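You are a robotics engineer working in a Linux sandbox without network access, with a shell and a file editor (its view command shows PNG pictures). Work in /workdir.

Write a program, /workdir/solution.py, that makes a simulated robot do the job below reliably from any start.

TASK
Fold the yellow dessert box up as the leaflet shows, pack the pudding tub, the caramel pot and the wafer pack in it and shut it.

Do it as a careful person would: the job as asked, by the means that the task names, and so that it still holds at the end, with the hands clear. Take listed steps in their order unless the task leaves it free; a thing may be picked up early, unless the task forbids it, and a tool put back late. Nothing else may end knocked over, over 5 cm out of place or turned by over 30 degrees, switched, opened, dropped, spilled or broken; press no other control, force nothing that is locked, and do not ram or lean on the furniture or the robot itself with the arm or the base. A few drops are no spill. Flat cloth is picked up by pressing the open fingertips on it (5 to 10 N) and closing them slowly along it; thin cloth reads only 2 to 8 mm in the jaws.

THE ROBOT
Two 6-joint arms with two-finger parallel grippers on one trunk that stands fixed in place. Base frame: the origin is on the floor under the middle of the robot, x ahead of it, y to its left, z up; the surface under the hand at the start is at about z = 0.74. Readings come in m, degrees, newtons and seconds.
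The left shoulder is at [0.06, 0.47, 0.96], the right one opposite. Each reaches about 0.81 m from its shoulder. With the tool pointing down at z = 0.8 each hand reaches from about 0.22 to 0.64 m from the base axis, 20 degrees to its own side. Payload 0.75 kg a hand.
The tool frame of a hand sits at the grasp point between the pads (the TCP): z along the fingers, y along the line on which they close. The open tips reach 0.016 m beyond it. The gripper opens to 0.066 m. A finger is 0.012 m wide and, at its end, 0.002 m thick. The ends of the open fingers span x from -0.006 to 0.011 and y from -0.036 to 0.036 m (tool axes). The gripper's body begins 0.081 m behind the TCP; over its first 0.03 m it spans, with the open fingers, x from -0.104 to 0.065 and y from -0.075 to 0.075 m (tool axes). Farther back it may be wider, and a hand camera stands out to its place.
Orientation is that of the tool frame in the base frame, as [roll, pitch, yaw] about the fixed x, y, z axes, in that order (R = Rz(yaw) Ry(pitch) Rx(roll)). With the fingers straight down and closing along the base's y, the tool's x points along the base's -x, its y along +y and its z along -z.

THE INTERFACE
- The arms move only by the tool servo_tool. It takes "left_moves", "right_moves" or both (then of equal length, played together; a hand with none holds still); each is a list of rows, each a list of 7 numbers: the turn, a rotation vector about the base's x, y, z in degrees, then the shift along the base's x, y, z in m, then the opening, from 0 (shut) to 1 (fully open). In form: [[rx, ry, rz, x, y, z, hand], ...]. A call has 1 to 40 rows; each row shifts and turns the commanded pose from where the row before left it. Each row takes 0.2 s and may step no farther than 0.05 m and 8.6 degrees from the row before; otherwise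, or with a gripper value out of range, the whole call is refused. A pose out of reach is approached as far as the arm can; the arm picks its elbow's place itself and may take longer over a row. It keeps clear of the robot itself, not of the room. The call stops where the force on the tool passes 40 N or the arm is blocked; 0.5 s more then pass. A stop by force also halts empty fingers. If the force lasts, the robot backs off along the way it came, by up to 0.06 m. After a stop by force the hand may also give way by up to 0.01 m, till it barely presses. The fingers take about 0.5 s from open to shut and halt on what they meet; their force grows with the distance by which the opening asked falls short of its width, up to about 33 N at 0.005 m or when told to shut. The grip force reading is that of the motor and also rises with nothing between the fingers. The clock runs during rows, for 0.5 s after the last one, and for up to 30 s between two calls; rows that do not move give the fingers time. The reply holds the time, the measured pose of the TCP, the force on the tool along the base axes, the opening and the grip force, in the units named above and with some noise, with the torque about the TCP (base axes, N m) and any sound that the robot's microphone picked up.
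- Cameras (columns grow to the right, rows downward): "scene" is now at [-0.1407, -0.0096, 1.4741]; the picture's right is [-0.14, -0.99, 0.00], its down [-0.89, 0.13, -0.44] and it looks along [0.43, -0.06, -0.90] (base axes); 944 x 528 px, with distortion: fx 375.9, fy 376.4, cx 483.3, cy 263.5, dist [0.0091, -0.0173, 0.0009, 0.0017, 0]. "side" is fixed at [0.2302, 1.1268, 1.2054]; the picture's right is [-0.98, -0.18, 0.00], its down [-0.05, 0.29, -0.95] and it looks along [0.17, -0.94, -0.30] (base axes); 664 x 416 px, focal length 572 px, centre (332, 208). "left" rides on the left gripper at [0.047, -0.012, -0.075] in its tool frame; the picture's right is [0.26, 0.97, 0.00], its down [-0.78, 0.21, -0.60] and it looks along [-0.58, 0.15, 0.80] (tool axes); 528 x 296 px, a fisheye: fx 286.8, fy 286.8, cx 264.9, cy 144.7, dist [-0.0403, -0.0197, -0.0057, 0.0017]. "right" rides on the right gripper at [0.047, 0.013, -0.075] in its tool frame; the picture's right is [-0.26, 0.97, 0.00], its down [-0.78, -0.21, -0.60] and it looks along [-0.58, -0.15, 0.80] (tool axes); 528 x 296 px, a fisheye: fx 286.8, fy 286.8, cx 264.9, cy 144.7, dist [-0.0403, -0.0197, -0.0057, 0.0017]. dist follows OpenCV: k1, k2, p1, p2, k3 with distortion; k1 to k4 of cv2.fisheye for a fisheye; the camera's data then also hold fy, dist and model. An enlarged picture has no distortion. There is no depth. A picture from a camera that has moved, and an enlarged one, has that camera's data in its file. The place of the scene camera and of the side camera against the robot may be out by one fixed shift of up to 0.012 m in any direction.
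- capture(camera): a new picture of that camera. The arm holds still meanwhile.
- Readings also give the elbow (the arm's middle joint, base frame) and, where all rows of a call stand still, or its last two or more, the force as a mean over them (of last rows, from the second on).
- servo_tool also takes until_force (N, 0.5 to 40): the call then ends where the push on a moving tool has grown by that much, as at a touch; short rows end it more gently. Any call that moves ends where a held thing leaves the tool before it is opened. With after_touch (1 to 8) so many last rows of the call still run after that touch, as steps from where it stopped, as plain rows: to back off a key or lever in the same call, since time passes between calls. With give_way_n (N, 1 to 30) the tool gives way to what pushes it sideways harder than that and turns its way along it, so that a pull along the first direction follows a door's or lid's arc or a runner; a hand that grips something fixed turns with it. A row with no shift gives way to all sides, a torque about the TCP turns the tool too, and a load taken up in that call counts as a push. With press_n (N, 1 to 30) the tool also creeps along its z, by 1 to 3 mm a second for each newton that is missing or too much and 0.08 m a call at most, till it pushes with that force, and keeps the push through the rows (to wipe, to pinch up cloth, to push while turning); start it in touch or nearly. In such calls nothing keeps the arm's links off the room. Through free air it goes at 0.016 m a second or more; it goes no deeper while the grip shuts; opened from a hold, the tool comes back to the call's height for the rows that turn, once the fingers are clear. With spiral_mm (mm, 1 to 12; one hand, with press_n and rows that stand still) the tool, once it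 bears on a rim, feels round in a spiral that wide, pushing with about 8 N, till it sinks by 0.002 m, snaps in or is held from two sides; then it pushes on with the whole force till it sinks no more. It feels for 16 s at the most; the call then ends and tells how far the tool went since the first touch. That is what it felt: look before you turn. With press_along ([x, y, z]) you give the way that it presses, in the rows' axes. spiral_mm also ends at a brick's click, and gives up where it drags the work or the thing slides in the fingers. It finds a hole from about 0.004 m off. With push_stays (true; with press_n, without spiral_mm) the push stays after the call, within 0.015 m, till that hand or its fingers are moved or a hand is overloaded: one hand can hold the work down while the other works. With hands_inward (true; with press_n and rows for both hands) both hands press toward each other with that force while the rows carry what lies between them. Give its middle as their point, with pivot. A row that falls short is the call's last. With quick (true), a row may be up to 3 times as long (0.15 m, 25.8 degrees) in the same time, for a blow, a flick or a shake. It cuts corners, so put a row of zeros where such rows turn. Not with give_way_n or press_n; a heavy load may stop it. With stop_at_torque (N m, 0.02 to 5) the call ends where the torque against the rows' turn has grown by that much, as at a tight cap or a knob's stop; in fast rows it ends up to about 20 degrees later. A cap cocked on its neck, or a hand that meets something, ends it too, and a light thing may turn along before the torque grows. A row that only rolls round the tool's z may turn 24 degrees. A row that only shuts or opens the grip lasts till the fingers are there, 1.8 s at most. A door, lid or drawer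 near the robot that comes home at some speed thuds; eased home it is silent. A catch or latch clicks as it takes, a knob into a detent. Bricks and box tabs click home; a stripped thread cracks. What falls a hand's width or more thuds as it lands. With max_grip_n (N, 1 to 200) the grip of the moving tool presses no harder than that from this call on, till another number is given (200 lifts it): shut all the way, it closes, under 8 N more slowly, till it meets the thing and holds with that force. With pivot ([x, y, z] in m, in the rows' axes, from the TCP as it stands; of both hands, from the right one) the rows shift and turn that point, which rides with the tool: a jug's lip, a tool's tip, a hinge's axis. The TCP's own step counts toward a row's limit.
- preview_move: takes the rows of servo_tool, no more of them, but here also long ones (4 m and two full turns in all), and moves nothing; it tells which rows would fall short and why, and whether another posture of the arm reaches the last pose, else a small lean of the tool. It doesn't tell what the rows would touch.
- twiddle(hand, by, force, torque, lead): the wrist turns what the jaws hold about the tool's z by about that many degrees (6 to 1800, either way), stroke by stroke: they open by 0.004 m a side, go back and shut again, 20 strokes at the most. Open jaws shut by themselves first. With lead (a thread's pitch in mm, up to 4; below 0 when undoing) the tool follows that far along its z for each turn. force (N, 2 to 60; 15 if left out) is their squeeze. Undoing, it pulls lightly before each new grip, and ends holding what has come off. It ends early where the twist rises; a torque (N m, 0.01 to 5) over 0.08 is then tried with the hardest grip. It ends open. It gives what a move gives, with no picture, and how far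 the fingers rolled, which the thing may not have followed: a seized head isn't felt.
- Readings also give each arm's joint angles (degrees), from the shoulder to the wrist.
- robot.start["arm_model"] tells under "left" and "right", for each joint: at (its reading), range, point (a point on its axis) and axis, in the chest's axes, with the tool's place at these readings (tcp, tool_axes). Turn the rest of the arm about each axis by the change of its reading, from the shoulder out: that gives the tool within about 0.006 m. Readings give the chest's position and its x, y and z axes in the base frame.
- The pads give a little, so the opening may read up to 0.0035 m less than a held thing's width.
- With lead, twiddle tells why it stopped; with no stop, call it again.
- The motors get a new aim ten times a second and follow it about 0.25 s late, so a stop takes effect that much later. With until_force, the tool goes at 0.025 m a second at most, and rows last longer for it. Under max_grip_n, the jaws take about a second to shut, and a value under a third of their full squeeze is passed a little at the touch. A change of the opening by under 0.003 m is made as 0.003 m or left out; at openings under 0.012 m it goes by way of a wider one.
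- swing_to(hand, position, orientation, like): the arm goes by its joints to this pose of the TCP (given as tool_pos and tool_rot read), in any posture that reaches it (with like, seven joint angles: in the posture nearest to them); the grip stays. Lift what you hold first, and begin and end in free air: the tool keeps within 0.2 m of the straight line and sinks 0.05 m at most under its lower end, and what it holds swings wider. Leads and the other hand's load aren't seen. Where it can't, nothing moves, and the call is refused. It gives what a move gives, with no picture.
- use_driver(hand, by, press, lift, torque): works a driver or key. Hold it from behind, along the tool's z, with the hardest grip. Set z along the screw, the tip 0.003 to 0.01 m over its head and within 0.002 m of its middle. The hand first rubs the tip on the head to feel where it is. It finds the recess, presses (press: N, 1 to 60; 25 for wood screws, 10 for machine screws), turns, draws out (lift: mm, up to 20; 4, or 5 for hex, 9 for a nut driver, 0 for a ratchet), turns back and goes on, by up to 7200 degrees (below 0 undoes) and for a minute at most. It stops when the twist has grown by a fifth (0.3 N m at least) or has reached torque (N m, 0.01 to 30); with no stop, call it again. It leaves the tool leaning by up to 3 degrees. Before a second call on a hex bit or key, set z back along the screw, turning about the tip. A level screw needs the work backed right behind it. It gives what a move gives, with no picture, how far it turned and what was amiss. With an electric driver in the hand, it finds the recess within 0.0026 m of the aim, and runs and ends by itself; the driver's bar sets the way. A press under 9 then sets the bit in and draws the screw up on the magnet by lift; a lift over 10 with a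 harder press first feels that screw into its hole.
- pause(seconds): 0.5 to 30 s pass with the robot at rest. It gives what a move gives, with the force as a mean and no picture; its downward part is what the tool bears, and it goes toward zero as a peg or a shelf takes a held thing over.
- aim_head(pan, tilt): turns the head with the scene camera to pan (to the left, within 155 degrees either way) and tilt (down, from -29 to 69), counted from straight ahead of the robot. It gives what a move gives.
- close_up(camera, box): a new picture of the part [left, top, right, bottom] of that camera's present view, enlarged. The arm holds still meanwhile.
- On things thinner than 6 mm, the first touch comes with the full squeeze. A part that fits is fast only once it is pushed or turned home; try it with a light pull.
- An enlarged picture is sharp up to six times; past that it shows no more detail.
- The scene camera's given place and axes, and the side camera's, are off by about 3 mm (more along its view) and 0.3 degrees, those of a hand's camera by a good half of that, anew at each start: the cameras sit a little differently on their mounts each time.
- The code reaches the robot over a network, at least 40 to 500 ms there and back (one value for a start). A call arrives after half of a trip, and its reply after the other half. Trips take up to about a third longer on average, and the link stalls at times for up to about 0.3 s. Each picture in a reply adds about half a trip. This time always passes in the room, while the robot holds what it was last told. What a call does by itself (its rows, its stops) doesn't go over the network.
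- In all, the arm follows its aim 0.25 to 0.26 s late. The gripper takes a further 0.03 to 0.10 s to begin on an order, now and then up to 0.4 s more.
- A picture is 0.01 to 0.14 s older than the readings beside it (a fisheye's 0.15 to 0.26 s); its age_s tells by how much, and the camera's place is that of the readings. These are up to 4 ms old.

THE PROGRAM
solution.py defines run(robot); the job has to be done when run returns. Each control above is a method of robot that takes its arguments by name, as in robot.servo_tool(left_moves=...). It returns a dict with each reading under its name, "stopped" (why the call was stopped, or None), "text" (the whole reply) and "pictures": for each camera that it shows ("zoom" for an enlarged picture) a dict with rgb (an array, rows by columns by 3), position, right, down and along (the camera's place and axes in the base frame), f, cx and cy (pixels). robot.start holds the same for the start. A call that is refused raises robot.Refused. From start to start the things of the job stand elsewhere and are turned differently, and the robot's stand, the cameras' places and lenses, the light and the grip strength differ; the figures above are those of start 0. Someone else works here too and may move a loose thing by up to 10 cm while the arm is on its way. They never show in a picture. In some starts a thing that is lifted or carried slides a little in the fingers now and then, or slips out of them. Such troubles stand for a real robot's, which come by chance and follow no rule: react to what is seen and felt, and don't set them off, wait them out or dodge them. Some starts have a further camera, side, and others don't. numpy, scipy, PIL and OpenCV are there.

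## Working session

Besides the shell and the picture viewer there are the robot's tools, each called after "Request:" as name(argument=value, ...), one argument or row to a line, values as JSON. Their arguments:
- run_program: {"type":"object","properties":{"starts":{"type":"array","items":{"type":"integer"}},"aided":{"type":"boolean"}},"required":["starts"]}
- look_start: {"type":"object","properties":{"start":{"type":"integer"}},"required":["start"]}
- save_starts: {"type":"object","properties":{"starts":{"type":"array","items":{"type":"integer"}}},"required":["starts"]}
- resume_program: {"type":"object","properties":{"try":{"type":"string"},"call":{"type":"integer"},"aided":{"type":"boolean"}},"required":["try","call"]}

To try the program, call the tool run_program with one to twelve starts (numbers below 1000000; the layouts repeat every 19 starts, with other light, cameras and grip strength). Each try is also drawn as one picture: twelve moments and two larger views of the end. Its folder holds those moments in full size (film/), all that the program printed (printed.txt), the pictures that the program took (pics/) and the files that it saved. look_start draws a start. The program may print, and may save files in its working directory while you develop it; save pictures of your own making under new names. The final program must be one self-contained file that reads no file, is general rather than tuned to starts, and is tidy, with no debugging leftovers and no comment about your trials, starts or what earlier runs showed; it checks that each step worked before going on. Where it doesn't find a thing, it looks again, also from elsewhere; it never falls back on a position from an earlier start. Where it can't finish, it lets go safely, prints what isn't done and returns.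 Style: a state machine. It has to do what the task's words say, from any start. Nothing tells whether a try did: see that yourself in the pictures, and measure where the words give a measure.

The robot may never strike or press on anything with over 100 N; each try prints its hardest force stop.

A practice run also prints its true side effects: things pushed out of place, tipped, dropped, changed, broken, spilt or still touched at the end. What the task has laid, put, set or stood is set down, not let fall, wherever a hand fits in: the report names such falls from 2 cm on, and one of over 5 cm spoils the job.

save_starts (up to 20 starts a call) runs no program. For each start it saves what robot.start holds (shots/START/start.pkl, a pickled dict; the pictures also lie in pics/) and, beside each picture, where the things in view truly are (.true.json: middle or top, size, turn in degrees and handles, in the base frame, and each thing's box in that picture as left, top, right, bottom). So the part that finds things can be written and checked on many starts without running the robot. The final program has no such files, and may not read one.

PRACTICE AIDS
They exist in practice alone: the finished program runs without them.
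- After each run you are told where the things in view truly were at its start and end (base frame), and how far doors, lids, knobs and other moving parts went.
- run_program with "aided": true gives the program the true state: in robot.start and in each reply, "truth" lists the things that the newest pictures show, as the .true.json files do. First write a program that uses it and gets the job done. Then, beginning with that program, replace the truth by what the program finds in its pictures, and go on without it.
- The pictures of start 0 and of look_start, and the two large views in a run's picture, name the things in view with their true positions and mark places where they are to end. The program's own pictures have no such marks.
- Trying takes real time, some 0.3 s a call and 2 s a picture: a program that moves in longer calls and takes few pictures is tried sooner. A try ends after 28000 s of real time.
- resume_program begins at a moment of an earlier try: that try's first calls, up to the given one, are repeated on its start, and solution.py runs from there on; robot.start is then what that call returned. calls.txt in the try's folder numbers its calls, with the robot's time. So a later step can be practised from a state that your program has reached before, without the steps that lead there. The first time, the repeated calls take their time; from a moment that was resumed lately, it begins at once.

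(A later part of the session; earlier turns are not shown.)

```bash
cd /workdir/dev && cat job.py && cat tuckset.py tl.sh b.sh dry.sh final.sh
```

```text
# ---- Job ----

class GiveUp(Exception):
    """A step has failed too often."""


SIDES = [('side', NEAR), ('side', FAR)]
FRONT_EARS = [('front ear', FAR), ('front ear', NEAR)]
BACK_EARS = [('back ear', FAR), ('back ear', NEAR)]
WINGS = [('wing', NEAR), ('wing', FAR)]


class Job(Eyes):
    """The state machine. A state judges by the last look whether its step is done, and then returns the next state.
    Otherwise it acts and returns nothing: the hands let go, the robot looks, and the same state judges again."""

    NEED_ROOM = 'overhang', 'bring_front_near', 'fold_front_ears', 'raise_front_wall', 'bring_tray_near'

    def __init__(self, robot):
        super().__init__(robot)
        self.state, self.interrupted = 'survey', None
        self.tries, self.reviewed, self.packed = collections.Counter(), False, []

    def work(self):
        try:
            while self.state != 'done':
                self.step()
            print('The box is folded, packed and shut.')
        except GiveUp as reason:
            print(f'Not done: {self.state.replace("_", " ")} and all that follows ({reason}).')
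            with contextlib.suppress(Setback):
                self.withdraw()

    def step(self):
        """Run the present state once. After a setback, or a picture that makes no sense, it is run again on a new look."""
        try:
            if not self.reviewed:
                self.review()
            if self.state in self.NEED_ROOM and self.in_the_way():
                self.state, self.interrupted = 'clear_space', self.state
            self.reviewed = False
            following = getattr(self, self.state)()
            if following:
                self.state, self.reviewed = following, True
        except (Setback, ValueError, IndexError, cv2.error) as setback:
            print(f'{self.state}: {setback}')
            self.attempt('recover', 25)

    def attempt(self, what, limit=4):
        """Count a try at something, and tell how many went before it."""
        self.tries[what] += 1
        if self.tries[what] > limit:
            raise GiveUp(f'{limit} tries to {what} were not enough')
        return self.tries[what] - 1

    def withdraw(self):
        with contextlib.suppress(Setback):
            let_go(self, self.left, self.right)
        park(self, self.left, self.right)

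    def review(self):
        """Take the hands away and see how things stand."""
        self.withdraw()
        if self.board:
            self.look_at_box()
            if self.state in ('survey', 'clear_space', 'pack', *self.NEED_ROOM):
                self.look_at_goods()

    def slack_creases(self, creases, least):
        """Those of the creases that are bent by less than they should be."""
        return [crease for crease in creases if self.box.bends[crease] < least]

    def middle(self, y):
        """The x of the board's middle line at a y."""
        return self.board.foot[0] - np.tan(np.radians(self.board.yaw)) * (y - self.board.foot[1])

    def overhanging(self):
        """The side that can be reached from below when it sticks out over the board's edge."""
        return NEAR if self.middle(-0.075) > 0.426 else FAR

    def is_at(self, goal, dx, dy, turned=5):
        return abs(self.box.x - goal.x) < dx and abs(self.box.y - goal.y) < dy and abs(self.box.yaw - goal.yaw) < turned

    def station(self, x, y):
        """The box at a working place, but farther off if the board is, and then farther left to stay in the left hand's reach."""
        farther = max(self.middle(y) - 0.465, 0)
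        return Box(x + farther, y + 0.9 * farther, 0, self.box.bends)

    def edge_station(self):
        """The blank with one side out over the board's edge."""
        middle = self.middle(-0.075)
        x = np.clip(0.405, middle - 0.058, middle - 0.04) if self.overhanging() == NEAR else np.clip(0.445, middle + 0.042, middle + 0.05)
        return Box(x, -0.075 - 1.2 * max(x - 0.405, 0), self.board.yaw, self.box.bends)

    def front_station(self):
        """The blank at the place where the left hand reaches all of its front."""
        return self.station(0.4, -0.022)

    def back_station(self):
        """The box at the place where the right hand reaches all of its lid."""
        return Box(max(0.41, self.middle(-0.07) - 0.08), -0.067, 1, self.box.bends)

    def slack_in(self, tray):
        """How much farther than the places in a tray the left hand could reach."""
        return min(self.left.chain.slack(**at(foot + 0.009 * Z, R)) for foot, R in (slot_pose(name, tray) for name in SLOTS))

    def packing_station(self):
        """The tray at the place where the left hand reaches all of its inside."""
        tray = self.station(0.39, -0.005)
        return Box(tray.x, tray.y + max(0.024 - self.slack_in(tray), 0), tray.yaw, tray.bends)

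    def room(self):
        """The y up to which the folding takes room."""
        return self.front_station().y + 0.21

    def in_the_way(self):
        return [name for name, place in self.goods.items()
                if GOODS[name].surface(place)[:, 1].min() < self.room() and not self.is_in_tray(place)]

    def overhangs(self, roughly=False):
        """Whether the blank is at the board's edge; the more tries that has taken, the less exact it has to be."""
        ease = max(self.tries['slide the blank over the edge'] / 3, 1) + roughly
        far_enough = abs(self.on_board(self.box.at(0, 0))[0]) > (0.031 if roughly else 0.034)
        return far_enough and self.is_at(self.edge_station(), 0.007 * ease, 0.014 * ease, 3 * ease)

    def is_rolled(self):
        return self.box.bends['front'] > 76 and self.box.bends['rim'] + self.box.bends['inner'] > 150

    def is_in_tray(self, place):
        return self.box.bends['rim'] > 45 and (np.abs(self.box.measure(place.foot)[:2]) < (90, 66)).all()

    def is_packed(self, name):
        """Whether a thing stands near its place, clear of the back ears and of the ways of the wings and the flap.
        What has passed before is allowed a little more, as no two looks agree exactly."""
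        place, ease = self.goods[name], 1.5 * (name in self.packed)
        u, v, _ = self.box.measure(GOODS[name].surface(place)).T
        off = np.linalg.norm(self.box.measure(place.foot)[:2] - SLOTS[name].middle)
        return not place.lying and max(np.abs(u).max() - 84, v.max() - 52, -59 - v.min(), off - 12) < ease

    def is_tucked(self):
        """Only a flap that is behind the front wall holds the lid this low."""
        return self.box.bends['back'] > 78 and self.box.bends['back'] + self.box.bends['lid'] > 160

    def set_aside(self, names):
        """Set one of these things aside, or else one that stands close to them. If there is no way to, they are looked for anew."""
        distance = {name: np.linalg.norm(place.foot - self.goods[names[0]].foot) for name, place in self.goods.items()}
        close = [name for name in sorted(distance, key=distance.get) if name not in names and distance[name] < 0.12]
        if not any(Transfer(self, name).set_aside() for name in names + close):
            del self.goods[names[0]]
            raise Setback(f'there is no way to take the {names[0]}')

    def slide_blank(self, goal):
        """Slide the blank by its base, or turn it by its lid if it is mainly askew."""
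        if self.is_at(goal, 0.02, 0.025, 90) and abs(self.box.yaw - goal.yaw) > 3:
            drag(self, Box(self.box.x, self.box.y, goal.yaw, self.box.bends), -190)
        else:
            drag(self, goal, -10)

    # The states, in their order.

    def survey(self):
        if self.board:
            return 'clear_space'
        self.attempt('find the box')
        self.search_blank()
        self.calibrate()
        self.look_at_board()

    def clear_space(self):
        """The three things must not stand where the blank is slid and folded."""
        if not self.in_the_way():
            return self.interrupted or 'overhang'
        self.attempt('clear space', 12)
        self.set_aside(sorted(self.in_the_way(), key=lambda name: -self.goods[name].foot[1]))

    def overhang(self):
        """Flat card cannot be taken off the board, so one side is slid out over the board's edge."""
        if self.overhangs():
            return 'calibrate_again'
        self.attempt('slide the blank over the edge', 9)
        self.slide_blank(self.edge_station())

    def calibrate_again(self):
        """The blank now lies where the hands will work, which is where their errors matter most.
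        If that fails twice, the first calibration stands."""
        if self.loose:
            return 'prime_side'
        if self.attempt('calibrate') < 2:
            self.calibrate()
        self.look_at_board()
        self.loose = list(SIDES)

    def prime_side(self):
        s = -self.overhanging()
        if self.box.bends['side', s] > 5:
            return 'fold_sides'
        if not self.overhangs(roughly=True):
            return 'overhang'
        prime_side(self, s, 38 + 5 * self.attempt('bend a side up'))

    def fold_sides(self):
        self.loose = SIDES + FRONT_EARS + BACK_EARS
        sides = self.slack_creases(SIDES, 66)
        if not sides:
            return 'fold_back_ears'
        s = self.overhanging() if len(sides) > 1 else sides[0][1]
        if s == self.overhanging() and self.box.bends['side', s] < 5 and not self.overhangs(roughly=True):
            return 'overhang'
        more = 3 * self.attempt(f'fold side {s}')
        hold(self, self.left, -20, 40, 28)
        fold_side(self, s, (10 if s == NEAR else 15) + more)

    def fold_back_ears(self):
        if not (ears := self.slack_creases(BACK_EARS, 64)):
            return 'bring_front_near'
        self.attempt('fold the back ears')
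        hold(self, self.left, -20, 40, 28)
        for ear in ears:
            fold_ear(self, self.right, ear, 15, 3)

    def bring_front_near(self):
        goal, ease = self.front_station(), max(self.tries['slide the blank to the left'] / 3, 1)
        if self.is_at(goal, 0.008 * ease, 0.01 * ease, 5 * ease):
            return 'fold_front_ears'
        self.attempt('slide the blank to the left', 6)
        self.slide_blank(goal)

    def fold_front_ears(self):
        if not (ears := self.slack_creases(FRONT_EARS, 64)):
            return 'stand_far_side'
        squeeze = 2 + self.attempt('fold the front ears')
        hold(self, self.right, 0, -38, 26, towards=(0, -1))
        for ear in ears:
            fold_ear(self, self.left, ear, 22 if ear[1] == FAR else 15, squeeze)

    def stand_far_side(self):
        """A side that leans out would let its ear jam the inner wall."""
        if self.box.bends['side', FAR] > 72 or self.tries['stand the far side up']:
            return 'raise_front_wall'
        self.attempt('stand the far side up')
        hold(self, self.right, 0, -38, 26, towards=(0, -1))
        grip_side(self, self.left, FAR, 25)

    def raise_front_wall(self):
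        self.loose = SIDES + FRONT_EARS + BACK_EARS + ['front', 'rim', 'inner']
        if self.box.bends['front'] > 28:
            return 'roll_front_wall'
        self.attempt('raise the front wall')
        raise_front(self)

    def roll_front_wall(self):
        """A wall that stands rolled is pinched once more unless both tabs have been heard to click."""
        if self.is_rolled() and (self.heard.count('click') > 1 or self.tries['pinch the wall again']):
            return 'seat_tabs'
        if self.left.chain.slack(**at(self.box.at(28, 54), leaning(Y))) < 0.008 and self.tries['slide the blank within reach'] < 4:
            self.attempt('slide the blank within reach')
            return drag(self, self.front_station(), -10)
        if self.is_rolled():
            self.attempt('pinch the wall again')
        else:
            self.attempt('roll the inner wall', 6)
            self.heard = ''
        roll_front(self)

    def seat_tabs(self):
        """The rim is pressed level, and once more and harder unless both tabs have been heard to click."""
        if not self.is_rolled():
            return 'roll_front_wall'
        if self.tries['seat the tabs'] >= (1 if self.heard.count('click') > 1 else 2):
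            self.box.bends.update({'front': 90, 'rim': 85, 'inner': 95, **dict.fromkeys(SIDES + FRONT_EARS, 90)})
            self.loose = BACK_EARS + ['back', 'lid']
            return 'bring_back_near'
        press_rim(self, 20, 15 + 6 * self.attempt('seat the tabs'))

    def bring_back_near(self):
        if self.is_at(self.back_station(), 0.012, 0.015, 4):
            return 'fold_wings' if self.box.bends['back'] + max(self.box.bends['lid'], 0) > 18 else 'square_back_ears'
        self.attempt('slide the tray to the right', 12)
        slide_tray(self, self.back_station())

    def square_back_ears(self):
        """An ear that stands out over the back wall would jam it."""
        ears = self.slack_creases(BACK_EARS, 87)
        if not ears or self.tries['square the back ears'] > self.tries['raise the back wall']:
            return 'raise_back_wall'
        self.attempt('square the back ears', 5)
        press_rim(self, 35, 15)
        for ear in ears:
            fold_ear(self, self.right, ear, 15, 4)

    def raise_back_wall(self):
        if self.box.bends['back'] > 18:
            return 'bring_back_near'
        if self.slack_creases(BACK_EARS, 87) and self.tries['square the back ears'] <= self.tries['raise the back wall']:
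            return 'square_back_ears'
        self.attempt('raise the back wall')
        raise_back(self)

    def fold_wings(self):
        self.loose = ['back', 'lid', 'flap', *WINGS]
        if not (wings := self.slack_creases(WINGS, 80)):
            return 'fold_flap'
        if not self.is_at(self.back_station(), 0.015, 0.025):
            return 'bring_back_near'
        s = wings[0][1]
        tried = self.attempt(f'fold wing {s}', 7)
        hold(self, self.left, 0, -12, 22, towards=(0, 1), force=22, gap=0.06)
        if self.box.bends['wing', s] < 40:
            turn_wing(self, s)
        else:
            pinch_wing(self, s, 2 + 3 * min(tried, 3))

    def fold_flap(self):
        if self.box.bends['flap'] > 46:
            return 'bring_tray_near'
        fold_flap(self, 112 + 5 * self.attempt('fold the flap'))

    def bring_tray_near(self):
        if self.is_at(self.packing_station(), 0.01, 0.01, 6) and self.slack_in(self.box) > 0.012:
            return 'pack'
        self.attempt('slide the tray to the left', 9)
        slide_tray(self, self.packing_station())

    def pack(self):
        """What stands amiss in the tray is put right before anything more goes in."""
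        self.packed = [name for name in self.goods if self.is_packed(name)]
        if not (names := [name for name in SLOTS if name not in self.packed]):
            return 'shut_lid'
        name = next((name for name in names if name in self.goods and self.is_in_tray(self.goods[name])), names[0])
        if name not in self.goods:
            raise Setback(f'the {name} is nowhere to be seen')
        if not self.is_at(self.packing_station(), 0.018, 0.018, 8) or self.slack_in(self.box) < 0.009:
            return 'bring_tray_near'
        self.attempt(f'pack the {name}', 6)
        if not Transfer(self, name).pack():
            self.set_aside([name])

    def shut_lid(self):
        self.loose = ['back', 'lid', 'flap']
        if self.is_tucked():
            return 'press_lid_home'
        if not self.is_at(self.packing_station(), 0.02, 0.02, 8) and self.box.bends['back'] + self.box.bends['lid'] < 100:
            self.attempt('slide the tray back')
            return slide_tray(self, self.packing_station())
        self.attempt('shut the lid')
        press_rim(self, 35, 10)
        raise_lid(self)
        self.move(self.left, dict(force=0 * Z, rows=2), dict(p=self.left.p + 0.04 * Y + 0.025 * Z))
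        park(self, self.left)
        self.look_at_box()
        if self.box.bends['back'] < 80 or (self.pose(self.right)[0] - self.right.p)[2] > 0.012:
            raise Setback('the fingers did not get astride of the lid')
        bend_flap_under(self)
        if self.flap_bend() < 84:
            raise Setback('the flap did not bend under the lid')
        tuck_flap(self)
        press_lid(self, 15)

    def press_lid_home(self):
        if not self.is_tucked():
            return 'shut_lid'
        if lid_is_flush(self.close_up(self.box.corners()), self.box):
            return 'done'
        press_lid(self, min(15 + 3 * self.attempt('press the lid home', 8), 24))


def run(robot):
    Job(robot).work()
WATCH=('shut_lid',); STOP='press_lid_home'; RESUME=[('122_start247',412),('122_start255',389)]
_on=on_flap
def on_flap(box,lid,flap,out,*a,**k):
    w=_on(box,lid,flap,out,*a,**k)
    if flap<102 and TRY[0]<=BAD: w['p']=w['p']+box.along(0,*OFF)/1000
    return w
TRY=[0]; BAD=1
_bend=bend_flap_under
def bend_flap_under(rig): TRY[0]+=1; _bend(rig)
_fb=Dev.flap_bend
def _fb2(s): v=_fb(s); LOG('  flap_bend',round(v)); return v
Dev.flap_bend=_fb2
#!/bin/bash
sed 's/ g[0-9.]*//g; s/ F\[[^]]*\]//g; s/  */ /g' /workdir/runs/$1/log.txt | grep -v "waf(" | cut -c1-150
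#!/bin/bash
# b.sh 'python settings' : build the dev solution
cd /workdir/dev; echo "$1" > /tmp/set.py; cat core.py model.py vision.py eyes.py act.py carry.py job.py dbg.py /tmp/set.py > ../solution.py; python -m pyflakes ../solution.py 2>/dev/null | head; python -c "compile(open('../solution.py').read(),'s','exec')"
#!/bin/bash
cd /workdir/dev; echo $1 | tr ' ' '\n' | xargs -P2 -I{} sh -c 'OMP_NUM_THREADS=1 DRYRUN=1 python fake.py {} > /tmp/dry{}.txt 2>&1'; for k in $1; do echo "-- $k"; uniq /tmp/dry$k.txt | cut -c1-220 | head -${N:-20}; done
#!/bin/bash
cd /workdir/dev; cat core.py model.py vision.py eyes.py act.py carry.py job.py > ../solution.py; python -m pyflakes ../solution.py 2>/dev/null | head; python -c "compile(open('../solution.py').read(),'s','exec')"; wc ../solution.py
```

```bash
cd /workdir/dev && cat core.py
```

```text
"""Fold the dessert box as the leaflet shows, pack the three things in it and shut it.

The parts of this file, in their order:
  arms      kinematics, and rows that make up for the give, friction and lag of the joints
  box       the blank, with its panels and creases
  vision    calibration on the flat blank, and the fitting of shapes to pictures
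  looking   what the robot knows of the scene, and how it looks again
  folding   one routine for each fold
  carrying  taking a thing and setting it down
  job       the state machine, which looks after each step to judge whether it has worked

Places are in m in the base frame and angles in degrees, unless said otherwise. Places on the box are in mm:
u runs along the front wall, away from the robot, and v from the lid to the front wall.
"""
import collections
import contextlib
import copy
import itertools
import re

import cv2
import numpy as np
from scipy.optimize import least_squares
from scipy.spatial import cKDTree
from scipy.spatial.transform import Rotation as Rot

X, Y, Z = np.eye(3)
TABLE_TOP, BOARD_TOP = 0.74, 0.756


class Setback(Exception):
    """A step has not gone as planned."""


def unit(v):
    v = np.asarray(v, float)
    return v / np.linalg.norm(v)


def exp_rot(v):
    return cv2.Rodrigues(np.asarray(v, float))[0]


def log_rot(R):
    return Rot.from_matrix(R).as_rotvec()


def turn(axis, degrees):
    return exp_rot(np.radians(degrees) * unit(axis))


def frame(z, y):
    """Tool axes with the fingers along z that close as nearly along y as can be."""
    z = unit(z)
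    y = unit(np.asarray(y, float) - z * np.dot(y, z))
    return np.c_[np.cross(y, z), y, z]


def cross(a, b):
    return a[..., [1, 2, 0]] * b[..., [2, 0, 1]] - a[..., [2, 0, 1]] * b[..., [1, 2, 0]]


# ---- Arms ----

JOINTS = [0, 1, 3, 4, 5, 6]  # the readings of the six joints that move
STIFFNESS = np.array([43, 265, 227, 10, 37, 10.4])  # N m for each radian that a joint is off its aim
FRICTION = np.radians([0.18, 0.65, 0.39, 0.14, 0.1, 0.25])  # how far a joint stops short of its aim
SAG = np.radians([0, -0.17, -0.16, -0.9, -0.5, 0])  # for each N m of the arm's own weight
LAG = np.array([0.05, 0, 0, 0.58, 0.08, 0.03])  # seconds by which a joint trails the quickest
MOST_TRIM = np.radians([1.2, 1, 1, 3, 2, 3])
REACH, HAND_LENGTH = 0.6, 0.216  # from the shoulder to the wrist, and from there to the TCP
FULL_GAP = 0.066
CAMERA_MOUNT = np.array([0.047, 0.0124, -0.0755])


class Chain:
    """Kinematics of one arm."""

    def __init__(self, start, hand):
        model, chest = start['arm_model'][hand], np.array(start['chest position'])
        self.home = np.radians(np.array(model['at'])[JOINTS])
        self.limits = np.radians(np.array(model['range'])[JOINTS])
        self.points = np.array(model['point'])[JOINTS] + chest
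        self.axes = np.array([unit(model['axis'][i]) for i in JOINTS])
        self.skews = np.array([np.cross(np.eye(3), a) for a in self.axes])
        self.squares = self.skews @ self.skews
        self.tcp = np.array(model['tcp']) + chest
        self.tool = Rot.from_matrix(np.array(model['tool_axes']).T).as_matrix()

    def mounted(self, shift, tilt):
        """The same arm with its foot a little shifted and tilted."""
        other, R, foot = copy.copy(self), exp_rot([*tilt, 0]), self.points[0]
        other.points, other.tcp = ((p - foot) @ R.T + foot + shift for p in (self.points, self.tcp))
        other.axes, other.tool = self.axes @ R.T, R @ self.tool
        other.skews, other.squares = R @ self.skews @ R.T, R @ self.squares @ R.T
        return other

    def links(self, q):
        """The tool's place and axes, and for each joint a point on its axis and that axis."""
        d = (q - self.home)[:, None, None]
        turns = np.eye(3) + np.sin(d) * self.skews + (1 - np.cos(d)) * self.squares
        R, t, points, axes = np.eye(3), np.zeros(3), np.empty((6, 3)), np.empty((6, 3))
        for i in range(6):
            points[i], axes[i] = R @ self.points[i] + t, R @ self.axes[i]
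            R = R @ turns[i]
            t = points[i] - R @ self.points[i]
        return R @ self.tcp + t, R @ self.tool, points, axes

    def pose(self, q):
        return self.links(q)[:2]

    def solve(self, p, R, q, rounds=40):
        """Joint angles for a pose, from the guess q on, and the miss that is left."""
        for _ in range(rounds):
            p1, R1, points, axes = self.links(q)
            e = np.concatenate([p - p1, 0.2 * cv2.Rodrigues(R @ R1.T)[0].ravel()])
            if e @ e < 1e-10:
                break
            J = np.vstack([cross(axes, p1 - points).T, 0.2 * axes.T])
            d = np.linalg.solve(J.T @ J + (1e-6 + 0.02 * (e @ e)) * np.eye(6), J.T @ e)
            q = np.clip(q + d * min(1, 0.3 / (np.abs(d).max() + 1e-12)), *self.limits.T)
        return q, np.sqrt(e @ e)

    def posture(self, p, R):
        """The joint angles for a pose, with the elbow up and the wrist bent down, and the miss."""
        x, y, _ = p - HAND_LENGTH * R[:, 2] - self.points[0]
        q = np.r_[np.arctan2(y, x) * self.axes[0, 2], 0.3, 1.3, 0, 1.3, 0]
        _, unrolled, _, axes = self.links(q)
        between = unrolled.T @ R
        q[5] = np.arctan2(between[1, 0] - between[0, 1], between[0, 0] + between[1, 1]) * (axes[5] @ unrolled[:, 2])
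        found = self.solve(p, R, q, 100)
        if found[1] > 1e-4:
            found = min(found, self.solve(p, R, found[0] * [1, 1, 1, 1, 1, -1], 100), key=lambda f: f[1])
        return found

    def slack(self, p, R):
        """How much farther than a pose the arm could reach."""
        return REACH - np.linalg.norm(p - HAND_LENGTH * R[:, 2] - self.points[1])

    def within_reach(self, p, R, spare):
        """The nearest place to p that leaves the arm some slack."""
        return p - max(spare - self.slack(p, R), 0) * unit(p - HAND_LENGTH * R[:, 2] - self.points[1])

    def give(self, q, force):
        """How far the motors' aim has to lead to bear the arm's weight and push with a force."""
        p, R, points, axes = self.links(q)
        centres = np.vstack([(points[1:5] + points[2:6]) / 2, p - 0.12 * R[:, 2]])
        weights = 9.81 * np.array([0.8, 0.32, 0.41, 0.12, 0.6])
        moments = np.array([weights[max(i - 1, 0):] @ (centres[max(i - 1, 0):] - points[i]) for i in range(6)])
        gravity = (cross(moments, -Z) * axes).sum(1)
        return SAG * gravity + (cross(p + 0.016 * R[:, 2] - points, force) * axes).sum(1) / STIFFNESS


def read_pose(reading, hand):
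    return np.array(reading[hand + '_tool_pos']), Rot.from_euler('xyz', reading[hand + '_tool_rot'], degrees=True).as_matrix()


class Arm:
    """What one arm has been told, in true poses, and the rows that tell it more.

    A waypoint is a dict with any of: p and R (the tool's pose), force (with which it is to push), gap (between the fingers),
    and step or rows (how long a row may be, or how many to take). What it leaves out stays as it was.
    """

    def __init__(self, start, hand):
        self.name = hand
        self.chain = self.nominal = Chain(start, hand)
        self.side = np.sign(self.chain.points[0, 1])
        self.mount = CAMERA_MOUNT * [1, -self.side, 1], read_pose(start, hand)[1].T @ View(start['pictures'][hand]).R
        self.offset, self.errors = np.zeros(6), np.zeros(17)
        self.gap, self.adrift, self.parked, self.load = FULL_GAP, False, False, None
        self.restart(self.chain.home)
        self.told = self.aim()[:2]

    def correct(self, errors):
        """Take on the errors of the six joints, of the foot's place and tilt, and of the camera's place and turn."""
        self.q, self.offset, self.errors = self.q + errors[:6] - self.offset, errors[:6], errors
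        self.chain = self.nominal.mounted(errors[6:9], errors[9:11])
        self.p, self.R = self.chain.pose(self.q)

    def camera(self, read_joints, errors):
        """The true pose of the hand's camera."""
        p, R = self.nominal.mounted(errors[6:9], errors[9:11]).pose(read_joints + errors[:6])
        return p + R @ (self.mount[0] + errors[11:14]), R @ exp_rot(errors[14:]) @ self.mount[1]

    def restart(self, q):
        self.q, self.lead, self.trim, self.force = q, np.zeros(6), np.zeros(6), np.zeros(3)
        self.p, self.R = self.chain.pose(q)

    def aim(self, haste=0):
        """The pose and gap to command, so that the tool truly is where it is meant to be."""
        q = self.q - self.offset + self.chain.give(self.q, self.force) + self.lead + self.trim + haste
        return *self.nominal.pose(np.clip(q, *(self.nominal.limits + [0.02, -0.02]).T)), self.gap

    def row(self, aim, limit):
        """The step from the last aim to the next, if need be in several equal parts."""
        p, R, gap = aim
        step = np.r_[np.degrees(log_rot(R @ self.told[1].T)), p - self.told[0]]
        self.told = p, R
        return step, int(max(np.linalg.norm(step[:3]) / 8.4, np.linalg.norm(step[3:]) / 0.048) / limit) + 1, gap / FULL_GAP

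    def course(self, way, step, roll_step):
        """The states (joints, place, axes, force, gap) that lead through some waypoints, one for each row."""
        states, q = [], self.q
        for point in way:
            p0, R0, f0, g0 = states[-1][1:] if states else (self.p, self.R, self.force, self.gap)
            p1, R1 = np.asarray(point.get('p', p0), float), point.get('R', R0)
            p1, f1, g1 = self.chain.within_reach(p1, R1, 0.009), np.asarray(point.get('force', f0), float), point.get('gap', g0)
            v = log_rot(R1 @ R0.T)
            n = point.get('rows') or int(max(np.linalg.norm(p1 - p0) / point.get('step', step),
                                             np.degrees(np.linalg.norm(v)) / 7,
                                             np.linalg.norm(f1 - f0) / 5) - 1e-6) + 1
            n = max(n, round(np.degrees(abs(self.chain.solve(p1, R1, q)[0][3] - q[3])) / roll_step))
            for t in np.arange(1, n + 1) / n:
                p, R = p0 + (p1 - p0) * t, exp_rot(v * t) @ R0
                q, _ = self.chain.solve(p, R, q)
                states.append((q, p, R, f0 + (f1 - f0) * t, g0 + (g1 - g0) * t))
        return states

    def aims(self, states):
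        """The aims that take the arm through these states in spite of its lag and friction."""
        aims = []
        for state, following in zip(states + states[-1:], states[1:] + states[-1:] * 2):
            haste = LAG * (following[0] - self.q) / 0.4
            self.lead = np.clip(self.lead + 4 * (state[0] - self.q), -FRICTION, FRICTION)
            self.q, self.p, self.R, self.force, self.gap = state
            aims.append(self.aim(haste))
        return aims


class Rig:
    """Both arms, moved by waypoints."""

    def __init__(self, robot):
        self.robot, self.reading, self.heard = robot, robot.start, ''
        self.left, self.right = Arm(robot.start, 'left'), Arm(robot.start, 'right')

    def call(self, tool, **arguments):
        try:
            reply = getattr(self.robot, tool)(**arguments)
        except self.robot.Refused as refusal:
            raise Setback(f'{tool} was refused: {refusal}') from None
        if 'left_tool_pos' in reply:
            self.reading = reply
        self.heard += ' '.join(re.findall(r'heard: (.*)', reply['text']))
        return reply

    def joints(self, arm):
        q = np.radians(np.array(self.reading[arm.name + '_joint angles'])[JOINTS])
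        return q + arm.offset

    def pose(self, arm):
        return arm.chain.pose(self.joints(arm))

    def gap(self, arm):
        return self.reading[arm.name + '_opening']

    def regain(self, arm):
        """A call that is cut short leaves an arm's aim unknown: tell the arm anew to stay where it is."""
        q = self.joints(arm) - arm.offset + arm.chain.give(self.joints(arm), 0 * Z)
        arm.told = p, R = arm.nominal.pose(q)
        with contextlib.suppress(Setback):
            self.call('swing_to', hand=arm.name, position=p.tolist(), like=np.insert(np.degrees(q), 2, 0).tolist(),
                      orientation=Rot.from_matrix(R).as_euler('xyz', degrees=True).tolist())
            arm.adrift = False

    def travel(self, arm, first, height=0.1):
        """Waypoints that lead up, across by the joints and down to a waypoint."""
        ends = [dict(p=arm.chain.within_reach(p + max(BOARD_TOP + height - p[2], 0) * (Z - R[:, 2]) / (1 - R[2, 2]), R, 0.015), R=R)
                for p, R in ((arm.p, arm.R), (first['p'], first['R']))]
        q0, q1 = arm.chain.solve(ends[0]['p'], arm.R, arm.q)[0], arm.chain.posture(**ends[1])[0]
        n = int(max(np.degrees(np.abs(q1 - q0)) / [6, 6, 8, 8, 10, 10])) + 1
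        across = [dict(zip('pR', arm.chain.pose(q0 + (q1 - q0) * t)), rows=1) for t in np.arange(1, n + 1) / n]
        across[-1]['gap'] = first.get('gap', arm.gap)
        return [dict(ends[0], force=np.zeros(3)), *across, first]

    def go(self, arm, first, height=0.1, wait=0):
        """Go through free air to a waypoint, at some height over the board."""
        arm.trim = np.zeros(6)
        self.move(arm, *self.travel(arm, first, height), quick=True, wait=wait)

    def play(self, aims, wait=0, **options):
        """Send each arm through its aims, and go on where card has only slid out of the fingers."""
        count, done = max(map(len, aims.values())) + wait, 0
        for arm in aims:
            arm.parked = False
        while done < count:
            rows, index = {arm: [] for arm in aims}, []
            while len(index) < 36 and done < count:
                steps = {arm: arm.row(a[min(done, len(a) - 1)], 3 if options.get('quick') else 1) for arm, a in aims.items()}
                n = max(parts for _, parts, _ in steps.values())
                for arm, (step, _, opening) in steps.items():
                    rows[arm] += [[*(step / n).tolist(), float(opening)]] * n
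                index, done = index + [done] * n, done + 1
            reply = self.call('servo_tool', **{arm.name + '_moves': r for arm, r in rows.items()}, **options)
            if reply['stopped'] or 'out of reach' in reply['text']:
                why = reply['stopped'] or 'a pose was out of reach'
                aims = {arm: aims.get(arm, [arm.aim()]) for arm in (self.left, self.right)}
                for arm in aims:
                    arm.adrift = True
                    self.regain(arm)
                if 'left the tool' not in why or any(arm.load for arm in aims):
                    for arm in aims:
                        arm.restart(self.joints(arm))
                    raise Setback(why.split('(the readings')[0])
                row = re.search(r'row (\d+)', why)
                done = index[min(int(row[1]), len(index)) - 1 if row else -1]

    def together(self, ways, step=0.03, wait=0, **options):
        """Send each arm through its waypoints; wait is a number of rows that stand still at the end."""
        roll_step = 9 if options.get('quick') else 2
        self.play({arm: arm.aims(arm.course(way, step, roll_step)) for arm, way in ways.items()}, wait, **options)

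    def move(self, arm, *way, **options):
        self.together({arm: way}, **options)

    def settle(self, *arms, within=0.001, tries=3):
        """Trim the aims of arms that have come to rest off their places."""
        for _ in range(tries):
            rows = {}
            for arm in arms:
                if np.linalg.norm(self.pose(arm)[0] - arm.p) > within:
                    e = arm.q - self.joints(arm)
                    arm.trim = np.clip(arm.trim + 0.8 * e, -MOST_TRIM, MOST_TRIM)
                    arm.lead = arm.lead + 0.6 * (np.clip(arm.lead + 6 * e, -FRICTION, FRICTION) - arm.lead)
                    rows[arm] = [arm.aim()]
            if not rows:
                break
            self.play(rows, wait=1)


def tip(side=0, gap=FULL_GAP):
    """The inner edge of a fingertip in the tool frame; side is +1 or -1, or 0 for the point between them."""
    return np.array([0.0025, side * gap / 2, 0.016])


def at(point, R, local=tip(), **more):
    """The waypoint that puts a point of the tool at a place."""
    return dict(p=np.asarray(point, float) - R @ local, R=R, **more)


def leaning(closing, towards=Z, degrees=0):
    """Fingers down, closing along a level direction, with the wrist leaning over toward another."""
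    R = frame(-Z, closing)
    return turn(np.cross(Z, towards), degrees) @ R if degrees else R
```

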